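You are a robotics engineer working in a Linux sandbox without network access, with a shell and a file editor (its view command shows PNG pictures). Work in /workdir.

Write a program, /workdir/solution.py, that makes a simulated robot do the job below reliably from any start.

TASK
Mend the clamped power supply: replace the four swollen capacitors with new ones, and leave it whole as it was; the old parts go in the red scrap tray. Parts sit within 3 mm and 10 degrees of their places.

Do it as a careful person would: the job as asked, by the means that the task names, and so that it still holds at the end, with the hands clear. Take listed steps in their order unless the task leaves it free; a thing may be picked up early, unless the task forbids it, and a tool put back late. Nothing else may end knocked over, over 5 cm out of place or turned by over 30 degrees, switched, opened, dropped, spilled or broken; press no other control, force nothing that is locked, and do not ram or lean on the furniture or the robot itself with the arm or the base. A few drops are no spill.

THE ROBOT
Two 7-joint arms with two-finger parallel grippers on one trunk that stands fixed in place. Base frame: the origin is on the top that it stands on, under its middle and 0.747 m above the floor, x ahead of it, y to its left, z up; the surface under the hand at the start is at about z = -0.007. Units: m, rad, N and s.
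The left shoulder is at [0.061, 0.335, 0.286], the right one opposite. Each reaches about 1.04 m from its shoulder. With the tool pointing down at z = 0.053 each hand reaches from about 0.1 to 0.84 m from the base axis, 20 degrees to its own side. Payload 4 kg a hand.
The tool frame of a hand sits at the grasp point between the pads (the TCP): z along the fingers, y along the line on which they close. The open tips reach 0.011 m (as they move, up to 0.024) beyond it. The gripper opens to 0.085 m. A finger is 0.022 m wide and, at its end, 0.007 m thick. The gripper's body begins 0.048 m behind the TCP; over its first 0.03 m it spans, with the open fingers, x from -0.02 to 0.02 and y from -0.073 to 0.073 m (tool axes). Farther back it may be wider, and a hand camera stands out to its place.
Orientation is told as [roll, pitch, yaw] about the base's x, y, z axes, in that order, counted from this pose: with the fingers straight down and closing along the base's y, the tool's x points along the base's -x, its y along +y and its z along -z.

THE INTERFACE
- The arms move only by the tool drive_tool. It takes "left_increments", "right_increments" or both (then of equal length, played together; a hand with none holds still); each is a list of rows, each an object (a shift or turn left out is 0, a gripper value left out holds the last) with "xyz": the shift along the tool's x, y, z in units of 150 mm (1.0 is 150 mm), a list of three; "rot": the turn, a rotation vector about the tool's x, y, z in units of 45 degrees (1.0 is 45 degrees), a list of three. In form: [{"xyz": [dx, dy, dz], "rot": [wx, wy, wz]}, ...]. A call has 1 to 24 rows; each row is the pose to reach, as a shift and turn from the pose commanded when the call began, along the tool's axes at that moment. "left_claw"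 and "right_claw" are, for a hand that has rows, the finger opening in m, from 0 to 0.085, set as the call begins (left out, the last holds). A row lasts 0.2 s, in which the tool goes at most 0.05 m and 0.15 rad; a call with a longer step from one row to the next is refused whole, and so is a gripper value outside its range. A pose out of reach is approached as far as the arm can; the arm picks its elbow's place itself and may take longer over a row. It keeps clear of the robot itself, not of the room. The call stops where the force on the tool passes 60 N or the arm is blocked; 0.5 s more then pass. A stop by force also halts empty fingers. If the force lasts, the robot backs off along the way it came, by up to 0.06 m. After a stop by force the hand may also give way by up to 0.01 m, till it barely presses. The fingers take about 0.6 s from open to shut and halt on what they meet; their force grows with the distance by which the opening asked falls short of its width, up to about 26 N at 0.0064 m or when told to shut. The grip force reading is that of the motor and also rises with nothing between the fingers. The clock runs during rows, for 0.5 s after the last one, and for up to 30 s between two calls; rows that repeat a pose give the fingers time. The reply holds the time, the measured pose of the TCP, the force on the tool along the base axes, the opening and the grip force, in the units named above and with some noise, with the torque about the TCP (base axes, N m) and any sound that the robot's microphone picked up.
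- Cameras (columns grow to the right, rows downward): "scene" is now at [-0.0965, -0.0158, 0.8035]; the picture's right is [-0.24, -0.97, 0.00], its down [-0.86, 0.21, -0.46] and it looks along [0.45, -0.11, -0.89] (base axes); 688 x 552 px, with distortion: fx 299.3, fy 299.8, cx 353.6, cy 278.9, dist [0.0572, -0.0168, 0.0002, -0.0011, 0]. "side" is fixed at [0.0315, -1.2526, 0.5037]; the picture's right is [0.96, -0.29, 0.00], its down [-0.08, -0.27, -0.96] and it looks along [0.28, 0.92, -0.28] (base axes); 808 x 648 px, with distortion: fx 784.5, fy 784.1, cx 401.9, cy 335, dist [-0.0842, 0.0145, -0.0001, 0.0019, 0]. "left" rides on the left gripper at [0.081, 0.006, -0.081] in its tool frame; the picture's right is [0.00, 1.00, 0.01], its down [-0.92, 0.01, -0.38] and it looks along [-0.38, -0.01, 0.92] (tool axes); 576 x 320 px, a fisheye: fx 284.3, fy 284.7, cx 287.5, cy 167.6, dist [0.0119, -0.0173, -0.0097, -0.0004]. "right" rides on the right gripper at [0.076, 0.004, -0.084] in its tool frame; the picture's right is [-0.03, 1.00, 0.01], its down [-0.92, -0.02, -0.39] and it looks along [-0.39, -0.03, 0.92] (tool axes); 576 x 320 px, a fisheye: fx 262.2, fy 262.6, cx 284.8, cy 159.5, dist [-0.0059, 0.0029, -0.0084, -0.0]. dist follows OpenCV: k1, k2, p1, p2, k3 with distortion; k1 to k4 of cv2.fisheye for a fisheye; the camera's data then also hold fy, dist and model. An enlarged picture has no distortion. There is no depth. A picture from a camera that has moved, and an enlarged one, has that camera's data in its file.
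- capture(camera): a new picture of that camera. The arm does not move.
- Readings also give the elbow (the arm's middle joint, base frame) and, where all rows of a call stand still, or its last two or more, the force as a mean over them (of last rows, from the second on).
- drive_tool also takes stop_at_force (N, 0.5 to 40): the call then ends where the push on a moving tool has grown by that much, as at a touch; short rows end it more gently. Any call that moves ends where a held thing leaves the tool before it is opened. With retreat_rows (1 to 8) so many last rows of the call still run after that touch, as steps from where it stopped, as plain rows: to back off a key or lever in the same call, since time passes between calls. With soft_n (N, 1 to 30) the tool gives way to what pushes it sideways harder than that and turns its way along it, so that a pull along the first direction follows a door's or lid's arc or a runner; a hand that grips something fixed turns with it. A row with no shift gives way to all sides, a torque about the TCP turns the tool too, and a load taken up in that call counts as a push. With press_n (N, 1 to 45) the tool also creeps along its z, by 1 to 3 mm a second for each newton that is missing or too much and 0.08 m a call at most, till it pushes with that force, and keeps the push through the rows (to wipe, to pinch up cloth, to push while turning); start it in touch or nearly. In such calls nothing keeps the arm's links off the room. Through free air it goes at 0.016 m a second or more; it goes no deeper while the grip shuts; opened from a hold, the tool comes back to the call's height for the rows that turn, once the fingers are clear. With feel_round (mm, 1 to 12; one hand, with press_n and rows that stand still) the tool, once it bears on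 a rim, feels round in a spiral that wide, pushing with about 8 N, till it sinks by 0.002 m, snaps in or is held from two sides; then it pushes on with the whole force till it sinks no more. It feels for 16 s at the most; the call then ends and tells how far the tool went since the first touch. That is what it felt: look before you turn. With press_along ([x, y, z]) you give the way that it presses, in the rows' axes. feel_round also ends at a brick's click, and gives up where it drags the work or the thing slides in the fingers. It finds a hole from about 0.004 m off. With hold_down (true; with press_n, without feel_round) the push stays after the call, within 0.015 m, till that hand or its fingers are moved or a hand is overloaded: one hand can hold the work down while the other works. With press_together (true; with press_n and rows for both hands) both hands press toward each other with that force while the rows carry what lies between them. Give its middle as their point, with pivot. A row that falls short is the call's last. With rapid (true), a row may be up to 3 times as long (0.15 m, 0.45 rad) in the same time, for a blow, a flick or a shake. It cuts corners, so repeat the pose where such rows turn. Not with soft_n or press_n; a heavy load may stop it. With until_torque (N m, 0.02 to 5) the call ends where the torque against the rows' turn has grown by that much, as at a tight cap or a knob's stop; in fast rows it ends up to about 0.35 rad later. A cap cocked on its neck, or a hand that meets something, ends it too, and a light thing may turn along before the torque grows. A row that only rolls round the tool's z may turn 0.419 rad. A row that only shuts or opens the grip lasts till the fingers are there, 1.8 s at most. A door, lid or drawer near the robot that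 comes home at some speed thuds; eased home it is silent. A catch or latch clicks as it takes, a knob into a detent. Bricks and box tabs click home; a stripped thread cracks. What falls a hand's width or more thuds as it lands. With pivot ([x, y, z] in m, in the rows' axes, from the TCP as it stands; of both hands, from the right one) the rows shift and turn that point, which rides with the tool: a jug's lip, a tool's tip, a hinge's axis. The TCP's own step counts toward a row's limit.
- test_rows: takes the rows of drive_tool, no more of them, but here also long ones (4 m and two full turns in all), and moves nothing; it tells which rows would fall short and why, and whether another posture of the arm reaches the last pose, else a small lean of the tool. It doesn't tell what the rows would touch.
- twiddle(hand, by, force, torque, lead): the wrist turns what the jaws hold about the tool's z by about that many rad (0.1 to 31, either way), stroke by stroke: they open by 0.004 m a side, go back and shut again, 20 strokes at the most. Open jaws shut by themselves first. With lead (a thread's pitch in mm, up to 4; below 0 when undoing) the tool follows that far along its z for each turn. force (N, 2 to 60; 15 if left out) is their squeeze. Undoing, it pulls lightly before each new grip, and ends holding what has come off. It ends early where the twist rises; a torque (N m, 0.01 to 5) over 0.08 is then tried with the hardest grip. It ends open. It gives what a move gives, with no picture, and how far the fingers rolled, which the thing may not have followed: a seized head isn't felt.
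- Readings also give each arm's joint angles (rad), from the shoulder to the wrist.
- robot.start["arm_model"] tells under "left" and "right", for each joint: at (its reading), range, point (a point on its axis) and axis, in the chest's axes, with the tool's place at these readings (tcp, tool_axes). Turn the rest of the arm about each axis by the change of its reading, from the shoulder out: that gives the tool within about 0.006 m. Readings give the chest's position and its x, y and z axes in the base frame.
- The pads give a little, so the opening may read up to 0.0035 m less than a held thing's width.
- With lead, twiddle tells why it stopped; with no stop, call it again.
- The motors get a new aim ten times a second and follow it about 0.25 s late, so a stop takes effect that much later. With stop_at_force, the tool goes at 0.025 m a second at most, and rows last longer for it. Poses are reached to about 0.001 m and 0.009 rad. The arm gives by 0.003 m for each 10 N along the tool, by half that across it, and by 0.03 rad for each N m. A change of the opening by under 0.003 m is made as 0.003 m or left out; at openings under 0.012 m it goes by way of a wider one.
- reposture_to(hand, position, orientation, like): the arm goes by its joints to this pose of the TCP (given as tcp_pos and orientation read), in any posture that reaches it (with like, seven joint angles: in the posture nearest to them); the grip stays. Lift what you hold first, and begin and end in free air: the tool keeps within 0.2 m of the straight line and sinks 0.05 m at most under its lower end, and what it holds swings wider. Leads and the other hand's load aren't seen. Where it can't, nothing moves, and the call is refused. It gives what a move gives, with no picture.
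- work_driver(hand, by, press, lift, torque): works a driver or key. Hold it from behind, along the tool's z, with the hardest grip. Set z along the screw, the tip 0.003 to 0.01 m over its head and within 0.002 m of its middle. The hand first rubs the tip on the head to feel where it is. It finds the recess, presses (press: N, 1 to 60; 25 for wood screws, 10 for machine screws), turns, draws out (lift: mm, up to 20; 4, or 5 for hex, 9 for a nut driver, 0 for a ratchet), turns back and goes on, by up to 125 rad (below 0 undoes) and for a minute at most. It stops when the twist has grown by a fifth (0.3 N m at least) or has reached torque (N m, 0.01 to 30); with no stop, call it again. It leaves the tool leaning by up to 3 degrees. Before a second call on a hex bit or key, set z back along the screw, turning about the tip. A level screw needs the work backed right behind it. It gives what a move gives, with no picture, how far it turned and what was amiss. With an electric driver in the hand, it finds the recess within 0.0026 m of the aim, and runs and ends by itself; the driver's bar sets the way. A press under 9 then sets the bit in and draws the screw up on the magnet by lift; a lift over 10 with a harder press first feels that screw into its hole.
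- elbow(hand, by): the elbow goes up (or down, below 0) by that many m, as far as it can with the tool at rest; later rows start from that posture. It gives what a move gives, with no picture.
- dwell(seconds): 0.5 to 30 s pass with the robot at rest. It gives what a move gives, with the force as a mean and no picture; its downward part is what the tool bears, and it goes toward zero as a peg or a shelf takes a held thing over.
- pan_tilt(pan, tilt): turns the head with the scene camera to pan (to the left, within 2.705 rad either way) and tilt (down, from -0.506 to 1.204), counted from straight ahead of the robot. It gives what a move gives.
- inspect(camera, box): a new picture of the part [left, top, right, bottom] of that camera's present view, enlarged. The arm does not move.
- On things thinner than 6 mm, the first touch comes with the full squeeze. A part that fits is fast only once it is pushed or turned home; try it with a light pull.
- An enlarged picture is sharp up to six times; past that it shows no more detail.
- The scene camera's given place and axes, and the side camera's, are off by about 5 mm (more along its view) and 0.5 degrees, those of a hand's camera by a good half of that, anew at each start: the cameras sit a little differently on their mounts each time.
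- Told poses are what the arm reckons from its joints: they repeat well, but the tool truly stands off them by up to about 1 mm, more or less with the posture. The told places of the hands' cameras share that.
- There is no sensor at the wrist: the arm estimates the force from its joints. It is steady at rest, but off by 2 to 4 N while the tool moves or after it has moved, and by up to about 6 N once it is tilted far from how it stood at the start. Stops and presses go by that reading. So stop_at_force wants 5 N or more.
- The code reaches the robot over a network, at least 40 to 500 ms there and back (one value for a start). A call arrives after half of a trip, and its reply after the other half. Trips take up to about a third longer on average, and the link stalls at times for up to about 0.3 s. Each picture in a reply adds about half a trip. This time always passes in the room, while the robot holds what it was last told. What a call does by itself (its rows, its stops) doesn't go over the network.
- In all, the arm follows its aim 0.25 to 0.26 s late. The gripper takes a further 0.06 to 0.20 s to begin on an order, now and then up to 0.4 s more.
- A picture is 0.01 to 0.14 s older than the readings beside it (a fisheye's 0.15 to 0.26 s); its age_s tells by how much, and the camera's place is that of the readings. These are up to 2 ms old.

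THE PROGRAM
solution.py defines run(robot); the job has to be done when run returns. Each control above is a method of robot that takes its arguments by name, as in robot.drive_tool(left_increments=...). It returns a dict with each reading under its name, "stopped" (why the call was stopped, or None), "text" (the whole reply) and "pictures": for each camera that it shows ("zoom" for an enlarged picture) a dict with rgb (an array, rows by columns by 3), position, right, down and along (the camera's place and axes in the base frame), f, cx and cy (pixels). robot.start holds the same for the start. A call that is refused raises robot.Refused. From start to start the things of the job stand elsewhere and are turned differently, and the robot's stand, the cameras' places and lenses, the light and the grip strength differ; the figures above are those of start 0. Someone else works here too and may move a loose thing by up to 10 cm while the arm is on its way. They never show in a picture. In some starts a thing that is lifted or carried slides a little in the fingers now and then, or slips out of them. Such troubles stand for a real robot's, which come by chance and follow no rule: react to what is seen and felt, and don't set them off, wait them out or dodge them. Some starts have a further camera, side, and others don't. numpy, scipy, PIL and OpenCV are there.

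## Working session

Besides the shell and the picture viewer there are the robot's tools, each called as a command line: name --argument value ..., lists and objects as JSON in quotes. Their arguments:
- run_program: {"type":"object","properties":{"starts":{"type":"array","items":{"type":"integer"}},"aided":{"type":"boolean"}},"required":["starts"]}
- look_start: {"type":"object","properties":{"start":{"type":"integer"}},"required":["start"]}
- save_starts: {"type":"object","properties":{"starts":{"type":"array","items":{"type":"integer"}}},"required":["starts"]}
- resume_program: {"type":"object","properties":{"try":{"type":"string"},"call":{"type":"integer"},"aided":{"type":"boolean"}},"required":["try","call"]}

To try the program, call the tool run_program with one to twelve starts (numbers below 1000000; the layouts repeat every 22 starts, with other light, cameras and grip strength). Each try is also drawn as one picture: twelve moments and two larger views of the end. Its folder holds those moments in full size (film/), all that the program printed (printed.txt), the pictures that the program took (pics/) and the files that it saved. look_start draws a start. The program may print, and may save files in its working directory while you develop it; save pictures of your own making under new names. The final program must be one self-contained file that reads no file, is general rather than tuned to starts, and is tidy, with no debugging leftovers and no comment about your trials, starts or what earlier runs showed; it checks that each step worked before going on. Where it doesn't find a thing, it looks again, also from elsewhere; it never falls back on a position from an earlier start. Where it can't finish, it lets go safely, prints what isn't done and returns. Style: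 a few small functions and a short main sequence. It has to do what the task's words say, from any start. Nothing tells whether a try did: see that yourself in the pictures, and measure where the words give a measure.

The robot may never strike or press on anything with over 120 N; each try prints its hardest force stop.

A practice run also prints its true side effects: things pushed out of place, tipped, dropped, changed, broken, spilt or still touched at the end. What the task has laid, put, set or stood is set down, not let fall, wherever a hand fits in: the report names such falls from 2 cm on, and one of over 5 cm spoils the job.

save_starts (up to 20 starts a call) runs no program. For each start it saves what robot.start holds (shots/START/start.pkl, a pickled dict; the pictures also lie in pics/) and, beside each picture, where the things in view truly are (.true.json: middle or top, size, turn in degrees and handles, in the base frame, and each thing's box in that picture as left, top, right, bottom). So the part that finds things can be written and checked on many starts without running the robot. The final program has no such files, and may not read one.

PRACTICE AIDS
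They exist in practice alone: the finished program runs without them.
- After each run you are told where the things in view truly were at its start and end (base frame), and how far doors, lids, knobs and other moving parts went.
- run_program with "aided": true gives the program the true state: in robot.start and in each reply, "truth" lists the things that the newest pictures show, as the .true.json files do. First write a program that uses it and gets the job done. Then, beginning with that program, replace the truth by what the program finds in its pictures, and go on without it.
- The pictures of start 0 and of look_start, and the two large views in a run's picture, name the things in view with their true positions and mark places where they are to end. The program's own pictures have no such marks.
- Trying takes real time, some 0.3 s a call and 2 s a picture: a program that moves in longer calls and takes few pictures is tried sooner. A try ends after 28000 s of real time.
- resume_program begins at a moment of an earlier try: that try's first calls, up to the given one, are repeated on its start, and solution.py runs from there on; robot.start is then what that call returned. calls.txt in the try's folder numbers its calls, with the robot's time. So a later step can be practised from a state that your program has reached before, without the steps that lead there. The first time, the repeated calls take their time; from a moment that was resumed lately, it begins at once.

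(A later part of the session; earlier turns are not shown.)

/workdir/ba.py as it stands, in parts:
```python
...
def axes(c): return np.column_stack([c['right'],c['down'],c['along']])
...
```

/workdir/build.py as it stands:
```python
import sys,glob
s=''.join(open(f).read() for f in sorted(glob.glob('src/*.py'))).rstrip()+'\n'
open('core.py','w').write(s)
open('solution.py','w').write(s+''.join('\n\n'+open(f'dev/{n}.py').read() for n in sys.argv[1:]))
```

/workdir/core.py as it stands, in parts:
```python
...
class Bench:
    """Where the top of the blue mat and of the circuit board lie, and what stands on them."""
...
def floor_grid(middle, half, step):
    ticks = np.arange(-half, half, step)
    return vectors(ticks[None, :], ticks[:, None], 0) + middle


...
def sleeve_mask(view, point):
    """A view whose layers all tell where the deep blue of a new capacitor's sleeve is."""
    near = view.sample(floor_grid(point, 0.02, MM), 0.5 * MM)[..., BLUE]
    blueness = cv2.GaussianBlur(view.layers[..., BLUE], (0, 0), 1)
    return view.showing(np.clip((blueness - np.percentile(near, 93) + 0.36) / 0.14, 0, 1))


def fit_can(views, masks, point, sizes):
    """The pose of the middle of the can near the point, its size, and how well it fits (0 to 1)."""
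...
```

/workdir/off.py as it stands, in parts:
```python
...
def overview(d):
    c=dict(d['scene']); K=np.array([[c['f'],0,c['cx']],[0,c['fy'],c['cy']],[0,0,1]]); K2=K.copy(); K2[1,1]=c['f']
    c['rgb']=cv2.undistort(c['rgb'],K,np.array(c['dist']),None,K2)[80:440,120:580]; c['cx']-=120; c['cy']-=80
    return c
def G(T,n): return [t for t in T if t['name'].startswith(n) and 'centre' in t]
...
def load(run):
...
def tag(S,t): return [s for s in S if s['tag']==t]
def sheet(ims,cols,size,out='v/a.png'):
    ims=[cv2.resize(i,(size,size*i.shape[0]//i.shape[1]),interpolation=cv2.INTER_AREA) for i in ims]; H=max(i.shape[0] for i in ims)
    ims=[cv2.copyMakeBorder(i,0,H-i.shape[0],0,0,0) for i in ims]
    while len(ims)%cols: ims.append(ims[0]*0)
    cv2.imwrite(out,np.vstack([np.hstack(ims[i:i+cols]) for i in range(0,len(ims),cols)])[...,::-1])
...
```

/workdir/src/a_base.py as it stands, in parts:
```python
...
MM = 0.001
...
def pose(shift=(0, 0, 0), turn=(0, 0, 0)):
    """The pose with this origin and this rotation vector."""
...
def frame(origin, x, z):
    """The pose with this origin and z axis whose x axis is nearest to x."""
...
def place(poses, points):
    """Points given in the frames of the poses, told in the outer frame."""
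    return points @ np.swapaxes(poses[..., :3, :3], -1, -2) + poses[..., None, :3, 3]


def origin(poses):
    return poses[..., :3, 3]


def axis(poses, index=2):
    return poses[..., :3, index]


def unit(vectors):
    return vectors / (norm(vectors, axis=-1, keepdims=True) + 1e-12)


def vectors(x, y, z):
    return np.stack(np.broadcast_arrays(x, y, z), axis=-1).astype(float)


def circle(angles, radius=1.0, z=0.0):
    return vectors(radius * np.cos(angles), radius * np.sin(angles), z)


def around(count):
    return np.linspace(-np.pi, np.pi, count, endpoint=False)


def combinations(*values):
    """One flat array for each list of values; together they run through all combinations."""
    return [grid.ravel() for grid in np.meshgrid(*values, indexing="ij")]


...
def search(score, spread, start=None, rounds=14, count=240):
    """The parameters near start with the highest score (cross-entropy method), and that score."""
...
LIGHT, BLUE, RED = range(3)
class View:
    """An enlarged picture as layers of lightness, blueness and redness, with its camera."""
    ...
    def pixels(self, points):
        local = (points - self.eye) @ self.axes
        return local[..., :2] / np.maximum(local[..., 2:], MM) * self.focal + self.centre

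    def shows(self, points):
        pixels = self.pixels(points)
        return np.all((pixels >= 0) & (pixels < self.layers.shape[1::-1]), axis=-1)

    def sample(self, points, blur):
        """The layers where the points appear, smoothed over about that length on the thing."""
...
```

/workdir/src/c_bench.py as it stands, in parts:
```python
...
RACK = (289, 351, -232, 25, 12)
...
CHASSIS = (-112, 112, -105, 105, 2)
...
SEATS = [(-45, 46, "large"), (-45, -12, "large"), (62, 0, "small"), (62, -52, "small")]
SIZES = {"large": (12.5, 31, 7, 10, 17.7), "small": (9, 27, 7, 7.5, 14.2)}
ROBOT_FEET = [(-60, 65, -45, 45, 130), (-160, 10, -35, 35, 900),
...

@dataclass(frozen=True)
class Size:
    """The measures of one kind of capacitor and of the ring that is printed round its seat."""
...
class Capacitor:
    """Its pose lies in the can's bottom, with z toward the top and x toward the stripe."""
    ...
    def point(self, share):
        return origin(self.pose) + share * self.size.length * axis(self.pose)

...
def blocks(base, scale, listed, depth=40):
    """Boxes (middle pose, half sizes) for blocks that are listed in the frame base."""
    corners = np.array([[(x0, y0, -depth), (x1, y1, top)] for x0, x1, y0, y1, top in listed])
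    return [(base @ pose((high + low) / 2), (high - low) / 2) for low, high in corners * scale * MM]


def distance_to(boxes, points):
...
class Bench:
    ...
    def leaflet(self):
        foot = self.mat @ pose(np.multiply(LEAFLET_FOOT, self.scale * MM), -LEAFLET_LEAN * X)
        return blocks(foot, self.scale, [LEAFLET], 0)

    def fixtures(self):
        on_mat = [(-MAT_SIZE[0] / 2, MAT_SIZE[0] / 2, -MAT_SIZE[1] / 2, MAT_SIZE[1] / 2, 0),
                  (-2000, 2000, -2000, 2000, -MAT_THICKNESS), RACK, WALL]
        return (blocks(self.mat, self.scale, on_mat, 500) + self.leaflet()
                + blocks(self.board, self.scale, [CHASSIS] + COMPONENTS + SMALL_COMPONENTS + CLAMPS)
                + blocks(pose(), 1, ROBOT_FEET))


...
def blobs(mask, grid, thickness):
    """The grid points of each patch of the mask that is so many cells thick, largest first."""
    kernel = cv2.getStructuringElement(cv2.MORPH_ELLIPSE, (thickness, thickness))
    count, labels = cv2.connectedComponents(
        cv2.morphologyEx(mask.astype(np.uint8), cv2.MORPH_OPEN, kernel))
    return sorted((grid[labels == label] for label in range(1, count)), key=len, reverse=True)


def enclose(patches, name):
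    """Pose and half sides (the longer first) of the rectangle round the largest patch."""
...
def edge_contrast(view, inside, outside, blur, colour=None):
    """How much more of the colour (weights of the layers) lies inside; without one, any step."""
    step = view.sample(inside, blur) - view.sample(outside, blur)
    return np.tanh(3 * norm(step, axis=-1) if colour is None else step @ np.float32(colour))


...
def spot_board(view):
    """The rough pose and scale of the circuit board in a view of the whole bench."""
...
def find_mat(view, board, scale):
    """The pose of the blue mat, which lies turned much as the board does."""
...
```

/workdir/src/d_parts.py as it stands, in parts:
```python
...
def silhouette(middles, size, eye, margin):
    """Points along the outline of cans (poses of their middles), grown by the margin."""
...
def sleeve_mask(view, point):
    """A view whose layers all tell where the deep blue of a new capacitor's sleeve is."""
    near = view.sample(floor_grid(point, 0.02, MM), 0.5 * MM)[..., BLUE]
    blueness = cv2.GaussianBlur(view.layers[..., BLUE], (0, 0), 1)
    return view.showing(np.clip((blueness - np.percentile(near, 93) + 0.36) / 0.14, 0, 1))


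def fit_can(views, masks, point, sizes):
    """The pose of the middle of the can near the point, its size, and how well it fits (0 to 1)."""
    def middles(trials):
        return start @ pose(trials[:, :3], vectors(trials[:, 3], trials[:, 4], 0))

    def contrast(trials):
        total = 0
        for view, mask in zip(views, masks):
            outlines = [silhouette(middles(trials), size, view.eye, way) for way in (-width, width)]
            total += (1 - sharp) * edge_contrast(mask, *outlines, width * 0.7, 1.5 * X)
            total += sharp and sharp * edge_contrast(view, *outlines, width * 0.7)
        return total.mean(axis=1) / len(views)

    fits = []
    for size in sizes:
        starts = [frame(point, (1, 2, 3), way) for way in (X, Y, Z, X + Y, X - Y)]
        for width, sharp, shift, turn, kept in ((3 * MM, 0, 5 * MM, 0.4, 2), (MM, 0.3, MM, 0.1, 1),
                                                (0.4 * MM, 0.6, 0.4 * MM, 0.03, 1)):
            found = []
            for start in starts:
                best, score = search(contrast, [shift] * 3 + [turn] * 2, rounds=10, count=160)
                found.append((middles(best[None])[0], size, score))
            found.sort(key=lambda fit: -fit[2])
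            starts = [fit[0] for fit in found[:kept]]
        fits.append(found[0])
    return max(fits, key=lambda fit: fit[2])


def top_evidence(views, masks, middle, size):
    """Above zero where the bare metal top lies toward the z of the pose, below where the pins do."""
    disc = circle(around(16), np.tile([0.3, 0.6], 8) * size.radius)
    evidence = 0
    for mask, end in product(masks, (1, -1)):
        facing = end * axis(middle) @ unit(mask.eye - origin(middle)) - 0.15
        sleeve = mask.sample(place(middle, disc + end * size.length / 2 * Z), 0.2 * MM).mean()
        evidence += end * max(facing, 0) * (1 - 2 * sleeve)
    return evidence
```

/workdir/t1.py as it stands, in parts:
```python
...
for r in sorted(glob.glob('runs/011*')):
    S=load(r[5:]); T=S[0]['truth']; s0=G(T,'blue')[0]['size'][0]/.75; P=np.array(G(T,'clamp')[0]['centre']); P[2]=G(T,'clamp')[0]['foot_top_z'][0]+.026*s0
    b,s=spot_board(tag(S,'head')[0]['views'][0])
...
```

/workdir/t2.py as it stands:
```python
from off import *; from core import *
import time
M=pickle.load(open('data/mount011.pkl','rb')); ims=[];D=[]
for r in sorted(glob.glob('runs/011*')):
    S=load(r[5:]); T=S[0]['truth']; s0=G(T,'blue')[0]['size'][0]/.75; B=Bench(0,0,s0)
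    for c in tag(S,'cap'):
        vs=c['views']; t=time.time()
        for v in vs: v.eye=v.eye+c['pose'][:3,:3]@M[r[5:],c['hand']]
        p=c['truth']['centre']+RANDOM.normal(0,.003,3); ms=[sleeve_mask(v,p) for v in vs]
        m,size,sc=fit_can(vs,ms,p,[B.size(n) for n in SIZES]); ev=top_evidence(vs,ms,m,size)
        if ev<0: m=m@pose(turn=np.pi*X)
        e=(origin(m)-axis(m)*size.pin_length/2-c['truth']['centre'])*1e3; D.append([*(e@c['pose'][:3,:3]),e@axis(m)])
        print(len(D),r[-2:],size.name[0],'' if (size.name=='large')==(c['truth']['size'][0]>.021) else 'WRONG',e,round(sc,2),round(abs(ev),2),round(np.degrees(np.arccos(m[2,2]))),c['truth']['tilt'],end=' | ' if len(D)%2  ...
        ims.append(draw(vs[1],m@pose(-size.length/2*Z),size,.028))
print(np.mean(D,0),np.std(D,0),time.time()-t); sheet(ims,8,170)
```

View /workdir/v/a.png

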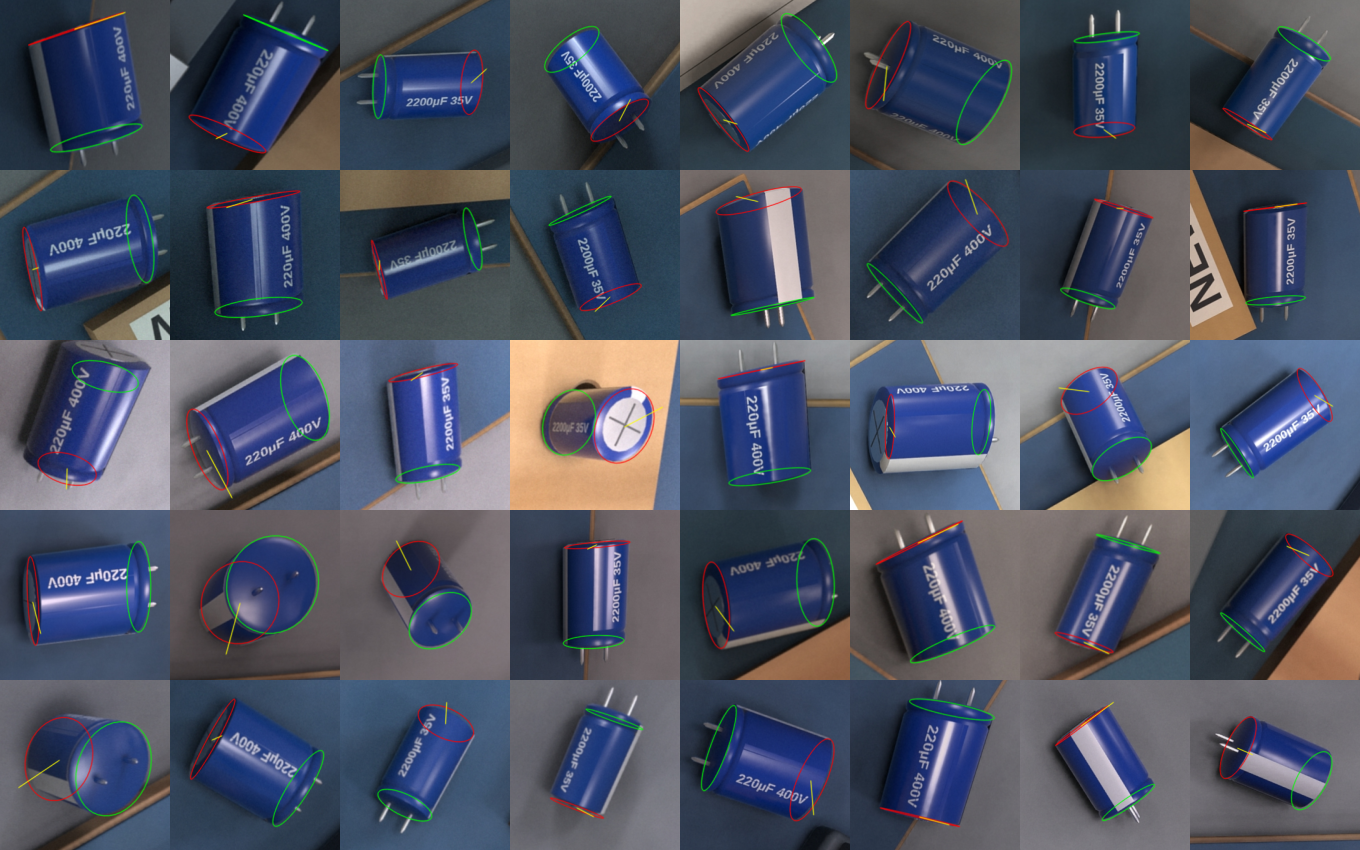

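```bash
cd /workdir && python - <<'E'
s=open('src/d_parts.py').read()
a=s.index("    def contrast(trials):"); b=s.index("    fits = []")
s=s[:a]+'''    def contrast(trials):
        total, poses = 0, middles(trials)
        for view, mask in zip(views, masks):
            core, inside, outside, beyond = (silhouette(poses, size, view.eye, margin) for margin in
                                             (-2.5 * MM - width / 2, -width, width, width + 0.7 * MM))
            blue = 0.5 * mask.sample(core, width * 0.7) - mask.sample(beyond, width * 0.7)
            total += blue[..., 0] + (sharp and sharp * edge_contrast(view, inside, outside, width * 0.7))
        return total.mean(axis=1) / len(views)

'''+s[b:]
s=s.replace('''((3 * MM, 0, 5 * MM, 0.4, 2), (MM, 0.3, MM, 0.1, 1),
                                                (0.4 * MM, 0.6, 0.4 * MM, 0.03, 1))''','''((2.5 * MM, 0.3, 5 * MM, 0.4, 3), (MM, 1, 1.5 * MM, 0.15, 2),
                                                (0.4 * MM, 2, 0.5 * MM, 0.04, 1))''')
a=s.index("def top_evidence")
s=s[:a]+'''def pin_evidence(views, can):
    """How clearly two thin lines stand out from the bottom of the can, at their best roll."""
    size = can.size
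    side, depth = combinations((0, np.pi), np.linspace(0.15, 0.85, 6) * size.pin_length)
    pins = place(can.pose, circle(around(48)[:24, None] + side, size.pin_pitch / 2, -depth))
    total = 0
    for view in views:
        sight = unit(view.eye - origin(can.pose))
        across = unit(np.cross(sight, axis(can.pose)))
        scans = view.sample(pins + np.arange(-6, 7)[:, None, None, None] * 0.3 * MM * across, 0.2 * MM)
        left, middle, right = scans[:-8], scans[4:-4], scans[8:]
        line = np.sqrt(np.maximum(((middle - left) * (middle - right)).sum(axis=-1), 0))
        total += np.tanh(3 * line.max(axis=0)).mean(axis=1)
    return total.max() / len(views)


def top_evidence(masks, can):
    """Above zero where the can's top is seen to be bare metal, below where it is blue."""
    disc = place(can.pose, circle(around(16), np.tile([0.3, 0.6], 8) * can.size.radius, can.size.length))
    return sum(max(axis(can.pose) @ unit(mask.eye - can.point(1)) - 0.3, 0)
               * (1 - 2 * mask.sample(disc, 0.2 * MM).mean()) for mask in masks)


'''
open('src/d_parts.py','w').write(s)
s=open('t2.py').read()
s=s.replace("ev=top_evidence(vs,ms,m,size)","cs=[Capacitor(m@pose(turn=t*X)@pose(-size.length/2*Z),size) for t in(0,np.pi)]; pe=[pin_evidence(vs,x) for x in cs]; te=top_evidence(ms,cs[0])-top_evidence(ms,cs[1]); ev=pe[0]-pe[1]+te")
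s=s.replace("round(abs(ev),2)","'%.2f %.2f %.2f'%((*pe,te) if ev>0 else (*pe[::-1],-te))")
open('t2.py','w').write(s)
E
sed -i 's/"large": (12.5, 31, 7/"large": (12.5, 30, 7/; s/"small": (9, 27, 7/"small": (9, 26, 7/' src/c_bench.py; python build.py; python t2.py
```

```text
1 24 l  [-0.7  1.9  1.7] 1.92 0.64 0.20 0.01 90 90 | 2 24 l  [-1.1 -0.1  2.3] 2.04 0.80 0.22 0.22 97 90
3 24 s  [ 0.3 -0.8  1.8] 1.85 0.73 0.22 -0.00 88 90 | 4 24 s  [ 1.1  0.  -0.5] 1.97 0.79 0.42 0.11 118 120
5 25 l  [-0.3  0.3  2. ] 1.82 0.86 0.32 0.00 94 90 | 6 25 l  [0.5 0.3 1.6] 1.98 0.75 0.15 0.00 87 90
7 25 s  [0.5 0.1 2. ] 1.93 0.95 0.39 0.26 96 90 | 8 25 s  [ 0.8 -0.1  1.9] 2.21 0.75 0.22 0.05 87 89
9 27 l  [-2.2 -2.3  0.6] 1.79 0.71 0.21 0.01 92 90 | 10 27 l  [-3.8  0.1  2.1] 1.57 0.53 0.28 0.00 102 90
11 27 s  [-2.5 -1.1  1.3] 1.93 0.79 0.46 0.10 94 90 | 12 27 s  [-2.  -0.3  1.9] 1.74 0.67 0.23 0.26 99 90
13 32 l  [1.3 1.  2.1] 1.46 0.68 0.22 -0.00 95 90 | 14 32 l  [-1.5  0.6  1.9] 1.76 0.63 0.21 0.00 90 90
15 32 s  [0.5 1.4 0.6] 1.98 0.58 0.27 0.05 83 90 | 16 32 s  [0.4 1.3 0.6] 1.68 0.69 0.21 0.05 97 90
17 35 l  [-2.3  1.2  0.4] 1.74 0.34 0.38 0.32 92 90 | 18 35 l  [0.7 0.7 7.4] 1.79 0.22 0.13 -0.00 96 90
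19 35 s  [-0.5  0.4  1. ] 1.99 0.41 0.27 0.04 83 90 | 20 35 s  [-0.5  0.   8.3] 1.85 0.39 0.26 -0.08 174 0
21 37 l  [-0.1 -0.   1.6] 1.9 0.44 0.14 0.07 96 89 | 22 37 l  [-0.9  1.3  1.2] 1.68 0.56 0.28 -0.03 100 90
23 37 s  [0.6 1.2 1.2] 2.07 0.77 0.36 0.27 119 120 | 24 37 s  [-0.1  0.9  2.2] 2.01 0.68 0.21 -0.00 91 90
25 38 l  [-1.8 -0.4  2.2] 1.92 0.82 0.22 0.04 96 90 | 26 38 l  [-0.2  1.3  3. ] 1.88 0.79 0.22 0.76 178 180
27 38 s  [-0.4 -0.2  1.6] 1.79 0.70 0.29 0.69 177 180 | 28 38 s  [-0.5  1.5  0.6] 2.08 0.61 0.36 0.12 86 90
29 40 l  [ 1.5 -0.3  3.2] 1.86 0.74 0.22 0.00 97 90 | 30 40 l  [ 1.6 -1.8  1.5] 2.02 0.65 0.26 -0.00 95 90
31 40 s  [-0.2  0.2  2.7] 2.04 0.66 0.32 0.18 98 90 | 32 40 s  [ 1.3 -0.1  1.8] 1.97 0.79 0.25 0.01 89 90
33 41 l  [-0.1 -0.6  2.8] 1.9 0.74 0.25 1.32 179 180 | 34 41 l  [-1.  -1.2  1.6] 1.79 0.77 0.17 0.00 92 90
35 41 s  [-0.1  0.9  1.1] 1.87 0.82 0.14 0.03 98 90 | 36 41 s  [-0.2  0.3  1.7] 1.77 0.73 0.10 0.16 91 90
37 43 l  [ 0.5 -1.3  5. ] 2.0 0.80 0.27 0.00 96 90 | 38 43 l  [-0.2 -0.   3.1] 2.0 0.89 0.42 0.18 95 90
39 43 s  [1.  0.3 2.6] 1.88 0.74 0.13 -0.00 87 90 | 40 43 s  [ 0.7 -0.8  3.7] 1.87 0.81 0.28 -0.01 89 90
[-0.7  0.1 -2.1 -1. ] [0.9 1.  1.6 1.7] 2.6909968852996826
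```

View /workdir/v/a.png

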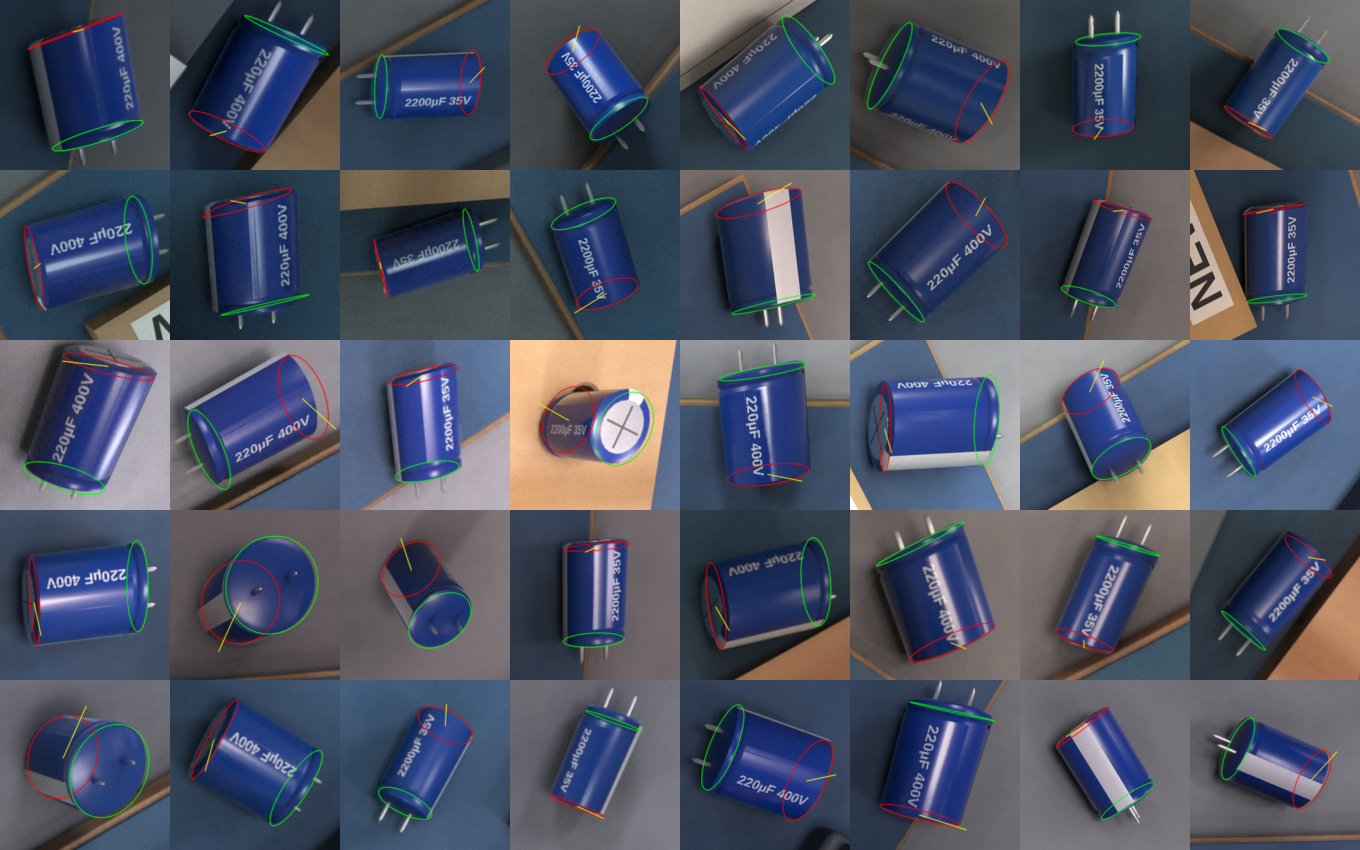

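```bash
cd /workdir && cat > t3.py <<'E'
from off import *; from core import *
M=pickle.load(open('data/mount011.pkl','rb')); out={'large':[],'small':[]}
for r in sorted(glob.glob('runs/011*')):
    S=load(r[5:]); T=S[0]['truth']; s0=G(T,'blue')[0]['size'][0]/.75; B=Bench(0,0,s0)
    for c in tag(S,'cap'):
        if c['truth']['tilt']!=90: continue
        vs=c['views']
        for v in vs: v.eye=v.eye+c['pose'][:3,:3]@M[r[5:],c['hand']]
        p=np.array(c['truth']['centre']); ms=[sleeve_mask(v,p) for v in vs]; n='large' if c['truth']['size'][0]>.021 else 'small'
        m,size,sc=fit_can(vs,ms,p,[B.size(n)]); m=frame(origin(m)-MM*Z,Z,axis(m)*[1,1,0])
        def score(t):
            P=m@pose(t[:,:3],t[:,3:4]*X); tot=0
            for v in vs:
                o=[]
                for g in(-w,w):
                    q=place(inv(P),silhouette(P,size,v.eye,g))*vectors(1+t[:,4]/size.radius,1+t[:,4]/size.radius,1+t[:,5]/size.length)[:,None]; o.append(place(P,q))
                tot=tot+edge_contrast(v,*o,w*.7).mean(1)
            return tot
        b=None
        for w in(6e-4,2.5e-4): b,sc=search(score,[w,w,w,w*30,w/2,w*1.5],b,rounds=18)
        mid=place(m,b[:3])[0]; e=mid-p
        out[n].append([(size.radius+b[4])/s0*1e3,(size.length+b[5])/s0*1e3,e[2]*1e3,abs(e@axis(m))*1e3])
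for n in out: print(n,np.percentile(out[n],[25,50,75],axis=0).round(2).tolist())
a=[(t['size'][0]/s,t['size'][2]/s,t['name'][0],(t['foot_top_z'][0]-G(T,'clamp')[0]['foot_top_z'][0])/s) for i in range(22) for T in [pickle.load(open(f'data/survey{i}.pkl','rb'))['truth']] for s in [G(T,'blue')[0]['size'][0]/750] for t in G(T,'new')+G(T,'swo')]
for k in 'ns':
    for big in(1,0): print(k,np.mean([(x[0],x[1],x[3]) for x in a if x[2]==k and (x[0]>21)==big],0))
E
python t3.py
```

```text
large [[12.27, 31.34, 0.66, 2.28], [12.4, 31.83, 0.93, 2.63], [12.47, 31.93, 1.81, 3.17]]
small [[8.67, 27.65, 0.63, 2.45], [8.88, 27.82, 1.03, 2.67], [9.01, 28.09, 1.79, 3.56]]
n [25.  38.1 -4.9]
n [18.  34.  -5.9]
s [25.  41.2 19.9]
s [18.  36.4 19.9]
```

```bash
cd /workdir && sed -i 's/"large": (12.5, 30, 7/"large": (12.5, 32, 6/; s/"small": (9, 26, 7/"small": (9, 28, 6/' src/c_bench.py; sed -i 's/np.percentile(near, 93) + 0.36/np.percentile(near, 99) + 0.42/' src/d_parts.py; python build.py; python - <<'E'
import pickle
M=pickle.load(open('/workdir/data/mount011.pkl','rb')); pickle.dump({k:v+[.0005,0,.001] for k,v in M.items()},open('/workdir/data/mount011.pkl','wb'))
s=open('/workdir/t2.py').read()
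s=s.replace("        print(len(D)","        Q.append((sc,abs(ev),abs(np.degrees(np.arccos(m[2,2]))-c['truth']['tilt'])))\n        if norm(e)>2.5 or abs(ev)<.35 or Q[-1][2]>5: print(len(D)").replace("D=[]","D=[];Q=[]").replace(",end=' | ' if len(D)%2 else '\\n'","")+"print(np.percentile(Q,[0,10,50,90,100],axis=0).T.round(2).tolist())\n"
open('/workdir/t2.py','w').write(s)
E
python t2.py
```

```text
4 24 s  [ 1.   0.5 -0.9] 1.97 0.93 0.52 -0.11 120 120
11 27 s  [-2.1 -1.5  0. ] 1.99 0.95 0.46 0.06 93 90
18 35 l  [-0.1 -0.3  0.3] 1.9 0.40 0.12 -0.00 86 90
19 35 s  [ 0.3 -0.1  0.1] 2.06 0.41 0.20 0.13 88 90
20 35 s  [-0.3 -0.7  5.3] 1.51 0.31 0.40 1.33 1 0
37 43 l  [ 0.2 -0.7  2.5] 2.11 0.83 0.21 0.00 90 90
[-0.2  0.  -0.2  0.1] [0.8 0.8 1.1 1.1] 2.6297624111175537
[[1.51, 1.82, 1.98, 2.14, 2.27], [0.28, 0.43, 0.62, 0.93, 1.8], [0.03, 0.14, 0.94, 2.97, 4.38]]
```

```bash
cd /workdir && cat > t3.py <<'E'
from off import *; from core import *
M=pickle.load(open('data/mount011.pkl','rb'))
S=load('011_start35'); T=S[0]['truth']; s0=G(T,'blue')[0]['size'][0]/.75; c=tag(S,'cap')[3]; ims=[]
def rect(v,rgb,P,half):
    g=floor_grid((0,0,0),half,half/200)*[1,-1,1]; return cv2.remap(rgb,v.pixels(place(P,g)).astype(np.float32),None,cv2.INTER_CUBIC)
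for v in c['views'][:1]:
    v.eye=v.eye+c['pose'][:3,:3]@M['011_start35',c['hand']]; ims.append(rect(v,v.rgb,pose(np.array(c['truth']['centre'])+.017*s0*Z),.0125*s0))
d=pickle.load(open('data/cal106.pkl','rb')); T=d['truth']; s0=G(T,'blue')[0]['size'][0]/.75
for s,t in list(zip([s for s in d['shots'] if s['tag']=='seat'],G(T,'swo')))[1:3]:
    import ba
    C,A=ba.pose(s,d['mount']['left'],np.zeros(6)); v=View(s['pic']); v.eye,v.axes=C,A
    ims.append(rect(v,s['pic']['rgb'],pose((*t['centre'][:2],d['z']),np.radians(t['yaw']-90)*Z),.025*s0))
sheet(ims,3,400)
E
python t3.py
```

```text
(no output)
```

View /workdir/v/a.png

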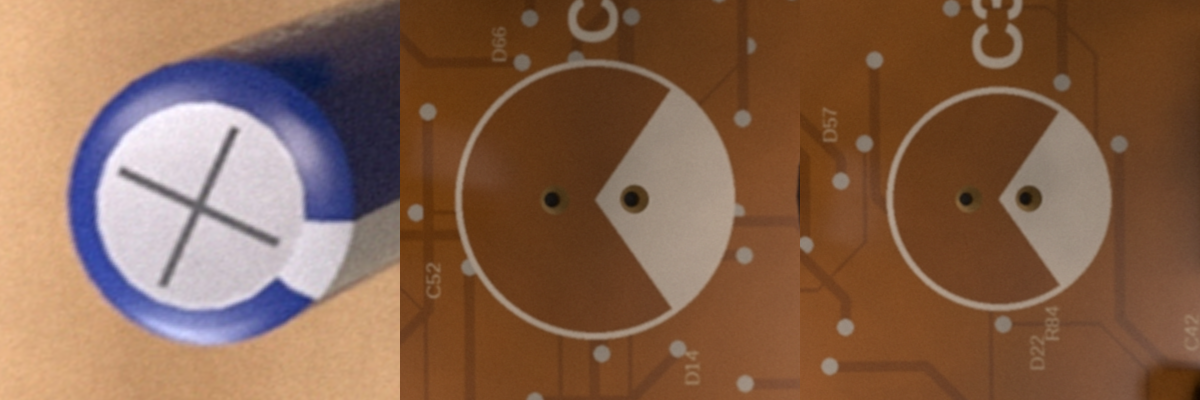

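```bash
cd /workdir && cat >> src/d_parts.py <<'E'
def find_capacitor(views, point, sizes):
    """The new capacitor that lies or stands near the point, or None."""
    masks = [sleeve_mask(view, point) for view in views]
    middle, size, score = fit_can(views, masks, point, sizes)
    ends = [Capacitor(middle @ pose(turn=turn * X) @ pose(-size.length / 2 * Z), size)
            for turn in (0, np.pi)]
    can = max(ends, key=lambda end: pin_evidence(views, end) + top_evidence(masks, end))
    return can if score > 1.3 else None


def fit_top(views, can, shift, turn):
    """Refines the pose of a new capacitor whose top is in sight and finds its stripe.

    Shift and turn tell how unsure the pose is along and about its own axes.
    """
    size, angles = can.size, around(40)
    disc = size.radius * DISC[size.name]

    def tops(trials):
        return can.pose @ pose(trials[:, :3] + size.length * Z, vectors(trials[:, 3], trials[:, 4], 0))

    def contrast(trials):
        poses, total = tops(trials), 0
        rims = [place(poses, circle(angles, disc + way)) for way in (-width, width)]
        for view in views:
            outlines = [silhouette(poses @ pose(-size.length / 2 * Z), size, view.eye, way)
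                        for way in (-width, width)]
            total += edge_contrast(view, *rims, width * 0.7, -2 * Y).mean(axis=1)
            total += edge_contrast(view, *outlines, width * 0.7, 2 * Y if width > 0.5 * MM else None).mean(axis=1)
        return total / len(views)

    best, spread = None, np.append(np.broadcast_to(shift, 3), np.broadcast_to(turn, 2))
    for width, share in ((1.3 * MM, 1), (0.6 * MM, 0.4), (0.25 * MM, 0.2)):
        best, score = search(contrast, share * spread, best, count=320)
    top = tops(best[None])[0]
    roll, clearness = stripe_angle(views, top, disc, size.radius)
    return Capacitor(top @ pose(-size.length * Z, roll * Z), size), score, clearness


def stripe_angle(views, top, disc, radius):
    """The turn to that arm of the cross on the top which points at the stripe, and its lead."""
    turned = top @ pose(turn=around(720)[:, None] * Z)
    along, rim = np.linspace(0.2, 0.75, 10) * disc, disc + np.linspace(0.2, 0.7, 4) * (radius - disc)
    cross = stripe = 0
    for view, side in product(views, (1, -1)):
        beside, line = (place(turned, vectors(along, way, 0)) for way in (side * 0.7 * MM, 0))
        cross += edge_contrast(view, beside, line, 0.2 * MM, 2 * X).mean(axis=1)
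        sleeve, band = (place(turned, circle(side * angle, rim, -0.3 * MM)) for angle in (0.5, 0.12))
        stripe += edge_contrast(view, sleeve, band, 0.2 * MM, (-0.4, 1, 0)).mean(axis=1)
    arms = cross.reshape(4, -1).sum(axis=0).argmax() + np.arange(0, 720, 180)
    second, first = np.argsort(stripe[arms])[-2:]
    return around(720)[arms[first]], (stripe[arms[first]] - stripe[arms[second]]) / (2 * len(views))


def fit_seat(views, seat):
    """Refines the pose of an empty seat by its white ring and the white mark in it."""
    radius, line = seat.size.ring, 0.4 * MM
    angles, spoke = around(60), np.linspace(0.15, 0.85, 10) * seat.size.ring
    open_angles = angles[np.abs(angles) > MARK + 0.15]
    edges = [(circle(angles, radius), circle(angles), line),
             (circle(open_angles, radius - 2 * line), -circle(open_angles), line)]
    edges += [(circle(side * MARK, spoke), circle(side * (MARK + np.pi / 2)), 1) for side in (1, -1)]

    def contrast(trials):
        poses = seat.pose @ pose(trials[:, :3], trials[:, 3:] * Z)
        white = place(poses, np.vstack([edge - min(width, most) * out for edge, out, most in edges]))
        bare = place(poses, np.vstack([edge + (2 * width - min(width, most)) * out for edge, out, most in edges]))
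        return np.mean([edge_contrast(view, white, bare, width * 0.7, (0.7, 0.7, -0.7))
                        for view in views], axis=(0, 2))

    best = None
    for width in (1.5 * MM, 0.6 * MM, 0.25 * MM):
        best, score = search(contrast, np.multiply((1.2, 1.2, 1, 10), width), best)
    return Capacitor(seat.pose @ pose(best[:3], best[3] * Z), seat.size), score


E
python - <<'E'
s=open('/workdir/src/c_bench.py').read()
s=s.replace("10, 17.7)","10, 17.5)").replace("7.5, 14.2)}","7.5, 14)}\nDISC = {'large': 0.76, 'small': 0.72}\nMARK = np.radians(55)\nTRAY_HEIGHT, TRAY_FLOOR, TRAY_COLOUR = 36, 4, (0, -0.5, 1)")
s=s.replace('''    def fixtures(self):''','''    def tray_walls(self):
        if self.tray is None:
            return []
        x, y = self.tray[1] / MM
        return blocks(self.tray[0], 1, [(-x, 8 - x, -y, y, 0), (x - 8, x, -y, y, 0),
                                        (-x, x, -y, 8 - y, 0), (-x, x, y - 8, y, 0),
                                        (-x, x, -y, y, TRAY_FLOOR - TRAY_HEIGHT)])

    def fixtures(self):''').replace("+ self.leaflet()\n","+ self.leaflet() + self.tray_walls()\n")
s+='''def find_tray(views, mat):
    """The pose and the half sides of the red tray's rim."""
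    grid = floor_grid(origin(mat) + TRAY_HEIGHT * MM * Z, 0.55, 2 * MM)
    red = True
    for view in views:
        layers = view.sample(grid, MM)
        red &= view.shows(grid) & (layers[..., RED] + layers[..., BLUE] / 2 > 0.4)
    red = cv2.morphologyEx(red.astype(np.uint8), cv2.MORPH_CLOSE, np.ones((5, 5)))
    return enclose(blobs(red, grid, 3), "scrap tray")


'''
open('/workdir/src/c_bench.py','w').write(s)
E
python build.py; cat > t3.py <<'E'
from off import *; from core import *
for i in range(22):
    d=pickle.load(open(f'data/survey{i}.pkl','rb')); T=d['truth']; v=View(overview(d)); tr=[t for t in T if 'top' in t][0]
    b,s=spot_board(v); m=find_mat(v,b,s)
    f=lambda P:np.median(v.sample(floor_grid(P,.02,.004),.002).reshape(-1,3),0)[1:].round(2).tolist()
    try: t,h=find_tray([v],m); r=((origin(t)-tr['top'])[:2]*1e3,h*2e3,tr['size'])
    except Setback: r='none'
    print(i,'tray %.2f %.2f pcb %.2f %.2f rack %.2f %.2f'%(*f(tr['top']),*f(place(b,np.array([-.065,-.03,0]))[0]),*f(place(m,np.array([.32*s,-.1,.012]))[0])),*r)
E
python t3.py
```

```text
0 tray -0.92 0.81 pcb -0.81 0.22 rack -0.50 0.14 [52.2  8.3] [129.2  20.4] [0.129, 0.134]
1 tray -0.60 0.63 pcb -0.50 0.14 rack -0.34 0.07 [ 7.5 -3.7] [148.2 114.8] [0.119, 0.152]
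2 tray -0.36 0.58 pcb -0.46 0.20 rack -0.20 0.04 [ 3.1 -3.1] [179.1 142.1] [0.129, 0.145]
3 tray -0.36 0.97 pcb -0.56 0.20 rack -0.42 0.20 [-7.3 -8.6] [164.7 159.8] [0.128, 0.151]
4 tray -0.46 0.71 pcb -0.47 0.29 rack 0.13 -0.06 [-2.7  1.5] [156.3 123.3] [0.117, 0.139]
5 tray -0.57 1.22 pcb -0.83 0.41 rack -0.62 0.28 [-0.2  8.5] [169.3 167.6] [0.129, 0.151]
6 tray -1.02 0.81 pcb -0.80 0.20 rack -0.41 0.12 [58.1 67.9] [18.4  5.2] [0.119, 0.148]
7 tray -0.50 0.83 pcb -0.52 0.21 rack -0.33 0.10 [-27.1   7.4] [161.1 139.6] [0.133, 0.137]
8 tray -0.36 0.88 pcb -0.59 0.34 rack -0.43 0.17 [-21.4   2.3] [187.2 123.2] [0.116, 0.155]
9 tray -0.38 1.20 pcb -0.76 0.35 rack -0.37 0.15 [-3.2  5.6] [189.6 141.5] [0.129, 0.147]
10 tray -0.50 0.99 pcb -0.54 0.26 rack -0.35 0.15 [-1.2  7.8] [154.8 142.4] [0.13, 0.133]
11 tray -0.40 0.99 pcb -0.95 0.23 rack -0.36 0.10 [4.7 5.6] [169.2 129.8] [0.118, 0.148]
12 tray -0.46 0.92 pcb -0.75 0.38 rack -0.35 0.24 [-12.3  -4.3] [165.5 137.9] [0.127, 0.15]
13 tray -0.83 0.80 pcb -0.75 0.22 rack -0.46 0.22 [-3.4  1. ] [155.7 117.4] [0.117, 0.143]
14 tray -0.57 0.89 pcb -0.75 0.42 rack -0.49 0.19 [-19.5   0.3] [152.4 133.7] [0.127, 0.134]
15 tray -0.57 0.94 pcb -0.70 0.40 rack -0.42 0.19 [-1.5  5.6] [158. 128.] [0.117, 0.14]
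16 tray -0.60 1.30 pcb -0.86 0.45 rack -0.51 0.27 [-4.7 -5.7] [164.1 132.8] [0.119, 0.142]
17 tray -0.25 1.18 pcb -0.85 0.37 rack 0.06 -0.02 [15.7 -4.2] [160.1 148.3] [0.133, 0.138]
18 tray -0.47 1.13 pcb -0.84 0.46 rack -0.58 0.28 [ 3.1 -0.4] [189.1 144.4] [0.118, 0.151]
19 tray -0.40 0.91 pcb -0.60 0.39 rack 0.06 -0.03 [-5.  7.] [159.3 136.6] [0.125, 0.14]
20 tray -0.99 1.03 pcb -0.74 0.35 rack 0.03 -0.09 [-6.8 12.8] [173.7 140.3] [0.132, 0.154]
21 tray -0.76 1.05 pcb -0.50 0.38 rack -0.33 0.23 [-14.7  17.9] [174.2 132.6] [0.117, 0.15]
```

```bash
cd /workdir && python - <<'E'
s=open('/workdir/src/c_bench.py').read()
s=s[:s.index("def find_tray")]+'''def find_tray(views, bench):
    """The pose and the half sides of the red tray's rim."""
    grid = floor_grid(origin(bench.mat) + TRAY_HEIGHT * MM * Z, 0.5, 2 * MM)
    others = (bench.leaflet() + blocks(bench.mat, bench.scale, [RACK])
              + blocks(bench.board, bench.scale, [CHASSIS]))
    red = distance_to(bench.fixtures()[:1], grid) < 0.12
    for view in views:
        red &= view.shows(grid) & ~in_line(others, view.eye, grid) & (view.sample(grid, MM)[..., RED] > 0.3)
    red = cv2.morphologyEx(red.astype(np.uint8), cv2.MORPH_CLOSE, np.ones((5, 5)))
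    return enclose([patch for patch in blobs(red, grid, 3) if len(patch) > 800], "scrap tray")


'''
s=s.replace('''@dataclass
class Bench:''','''def in_line(boxes, eye, points):
    """Whether the line of sight through each point meets one of the boxes."""
    met = np.zeros(points.shape[:-1], bool)
    for middle, half in boxes:
        start, ways = place(inv(middle), eye), (points - eye) @ middle[:3, :3] + 1e-9
        spans = np.array([(-half - start) / ways, (half - start) / ways])
        met |= spans.max(axis=0).min(axis=-1) > np.maximum(spans.min(axis=0).max(axis=-1), 0)
    return met


@dataclass
class Bench:''')
s+='''def spot_new_parts(views, bench):
    """Rough places of things that are bluer than the mat, the clearest first."""
    grid = floor_grid((0.42, 0, origin(bench.mat)[2] + 0.01), 0.68, 2 * MM)
    on_mat = distance_to(bench.fixtures()[:1], grid) < 0.011
    excess = np.zeros(grid.shape[:2])
    for view in views:
        seen = view.shows(grid) & ~in_line(bench.leaflet(), view.eye, grid)
        blueness = view.sample(grid, MM)[..., BLUE]
        ground = np.percentile(blueness[seen & on_mat if (seen & on_mat).any() else seen], 75)
        excess = np.maximum(excess, seen * (blueness - ground))
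    mask = cv2.morphologyEx(np.uint8(excess > 0.16), cv2.MORPH_CLOSE, np.ones((4, 4)))
    return [patch.mean(axis=0) for patch in blobs(mask, grid, 2) if 12 < len(patch) < 1500]


'''
open('/workdir/src/c_bench.py','w').write(s)
E
python build.py; cat > t3.py <<'E'
from off import *; from core import *
import time
for i in range(22):
    d=pickle.load(open(f'data/survey{i}.pkl','rb')); T=d['truth']; v=View(overview(d)); tr=[t for t in T if 'top' in t][0]
    b,s=spot_board(v); s=G(T,'blue')[0]['size'][0]/.75; B=Bench(find_mat(v,b,s),b,s)
    t,h=find_tray([v],B); t0=time.time()
    P=np.array(spot_new_parts([View(t) for t in d['tiles']],B)); off=origin(b)-G(T,'clamp')[0]['centre']
    D=norm((P[:,None]-off-np.array([n['centre'] for n in G(T,'new')]))[...,:2],axis=2)*1e3
    print(i,(origin(t)-off-tr['top'])[:2]*1e3,(h*2-tr['size'][::-1])*1e3,len(P),D.min(0).astype(int),(P[D.min(1)>25][:4,:2]*1e3).astype(int).tolist())
print(time.time()-t0)
E
python t3.py
```

```text
0 [-3.2 -2.3] [20.8 12.3] 4 [9 7 3 7] []
1 [-12.5   1.9] [19.6 26.9] 4 [4 2 2 2] []
2 [-4.9 -0.3] [38.  16.2] 4 [7 7 3 6] []
3 [-14.7   1.4] [16.  34.5] 4 [8 4 6 6] []
4 [-6.   6.2] [18.9  8.1] 4 [ 9 14 16 12] []
5 [-7.8  1.3] [21.5 43.2] 4 [ 1 11  1  2] []
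6 [-13.5   3.2] [ 7.8 33.2] 4 [3 2 6 8] []
7 [-20.3   2.3] [29.4 11.1] 4 [6 8 3 4] []
8 [-13.6  -1.8] [34.2  9.4] 4 [3 3 6 2] []
9 [-10.1  -1.9] [41.7 12.6] 4 [2 2 2 3] []
10 [-5.1 -0.3] [24.4 14.3] 4 [ 1 11  3  2] []
11 [-2.3 -2. ] [23.  13.7] 4 [7 9 9 9] []
12 [-5.7 -4.6] [19.2 13.7] 4 [ 8  4 10 10] []
13 [-5.3 -1.1] [19.1 10.1] 3 [  7   5   8 107] []
14 [-6.9 -4.9] [21.   8.9] 4 [9 8 6 6] []
15 [-2.5 -3.5] [22. 15.] 4 [11 10  7  4] []
16 [-6.7 -3.4] [24.  15.7] 4 [10  8  4  6] []
17 [ -4.3 -10.5] [22.5 15. ] 4 [10  6  4  3] []
18 [-5.4 -0.3] [41.3 29. ] 4 [5 5 5 1] []
19 [-9.8 -7.4] [21.1 12.9] 4 [10 11 11  3] []
20 [-8.  -9.1] [24.1 12.1] 4 [10 13  5  5] []
21 [-14.9   2.4] [27.7 18.3] 4 [7 8 2 6] []
0.45702242851257324
```

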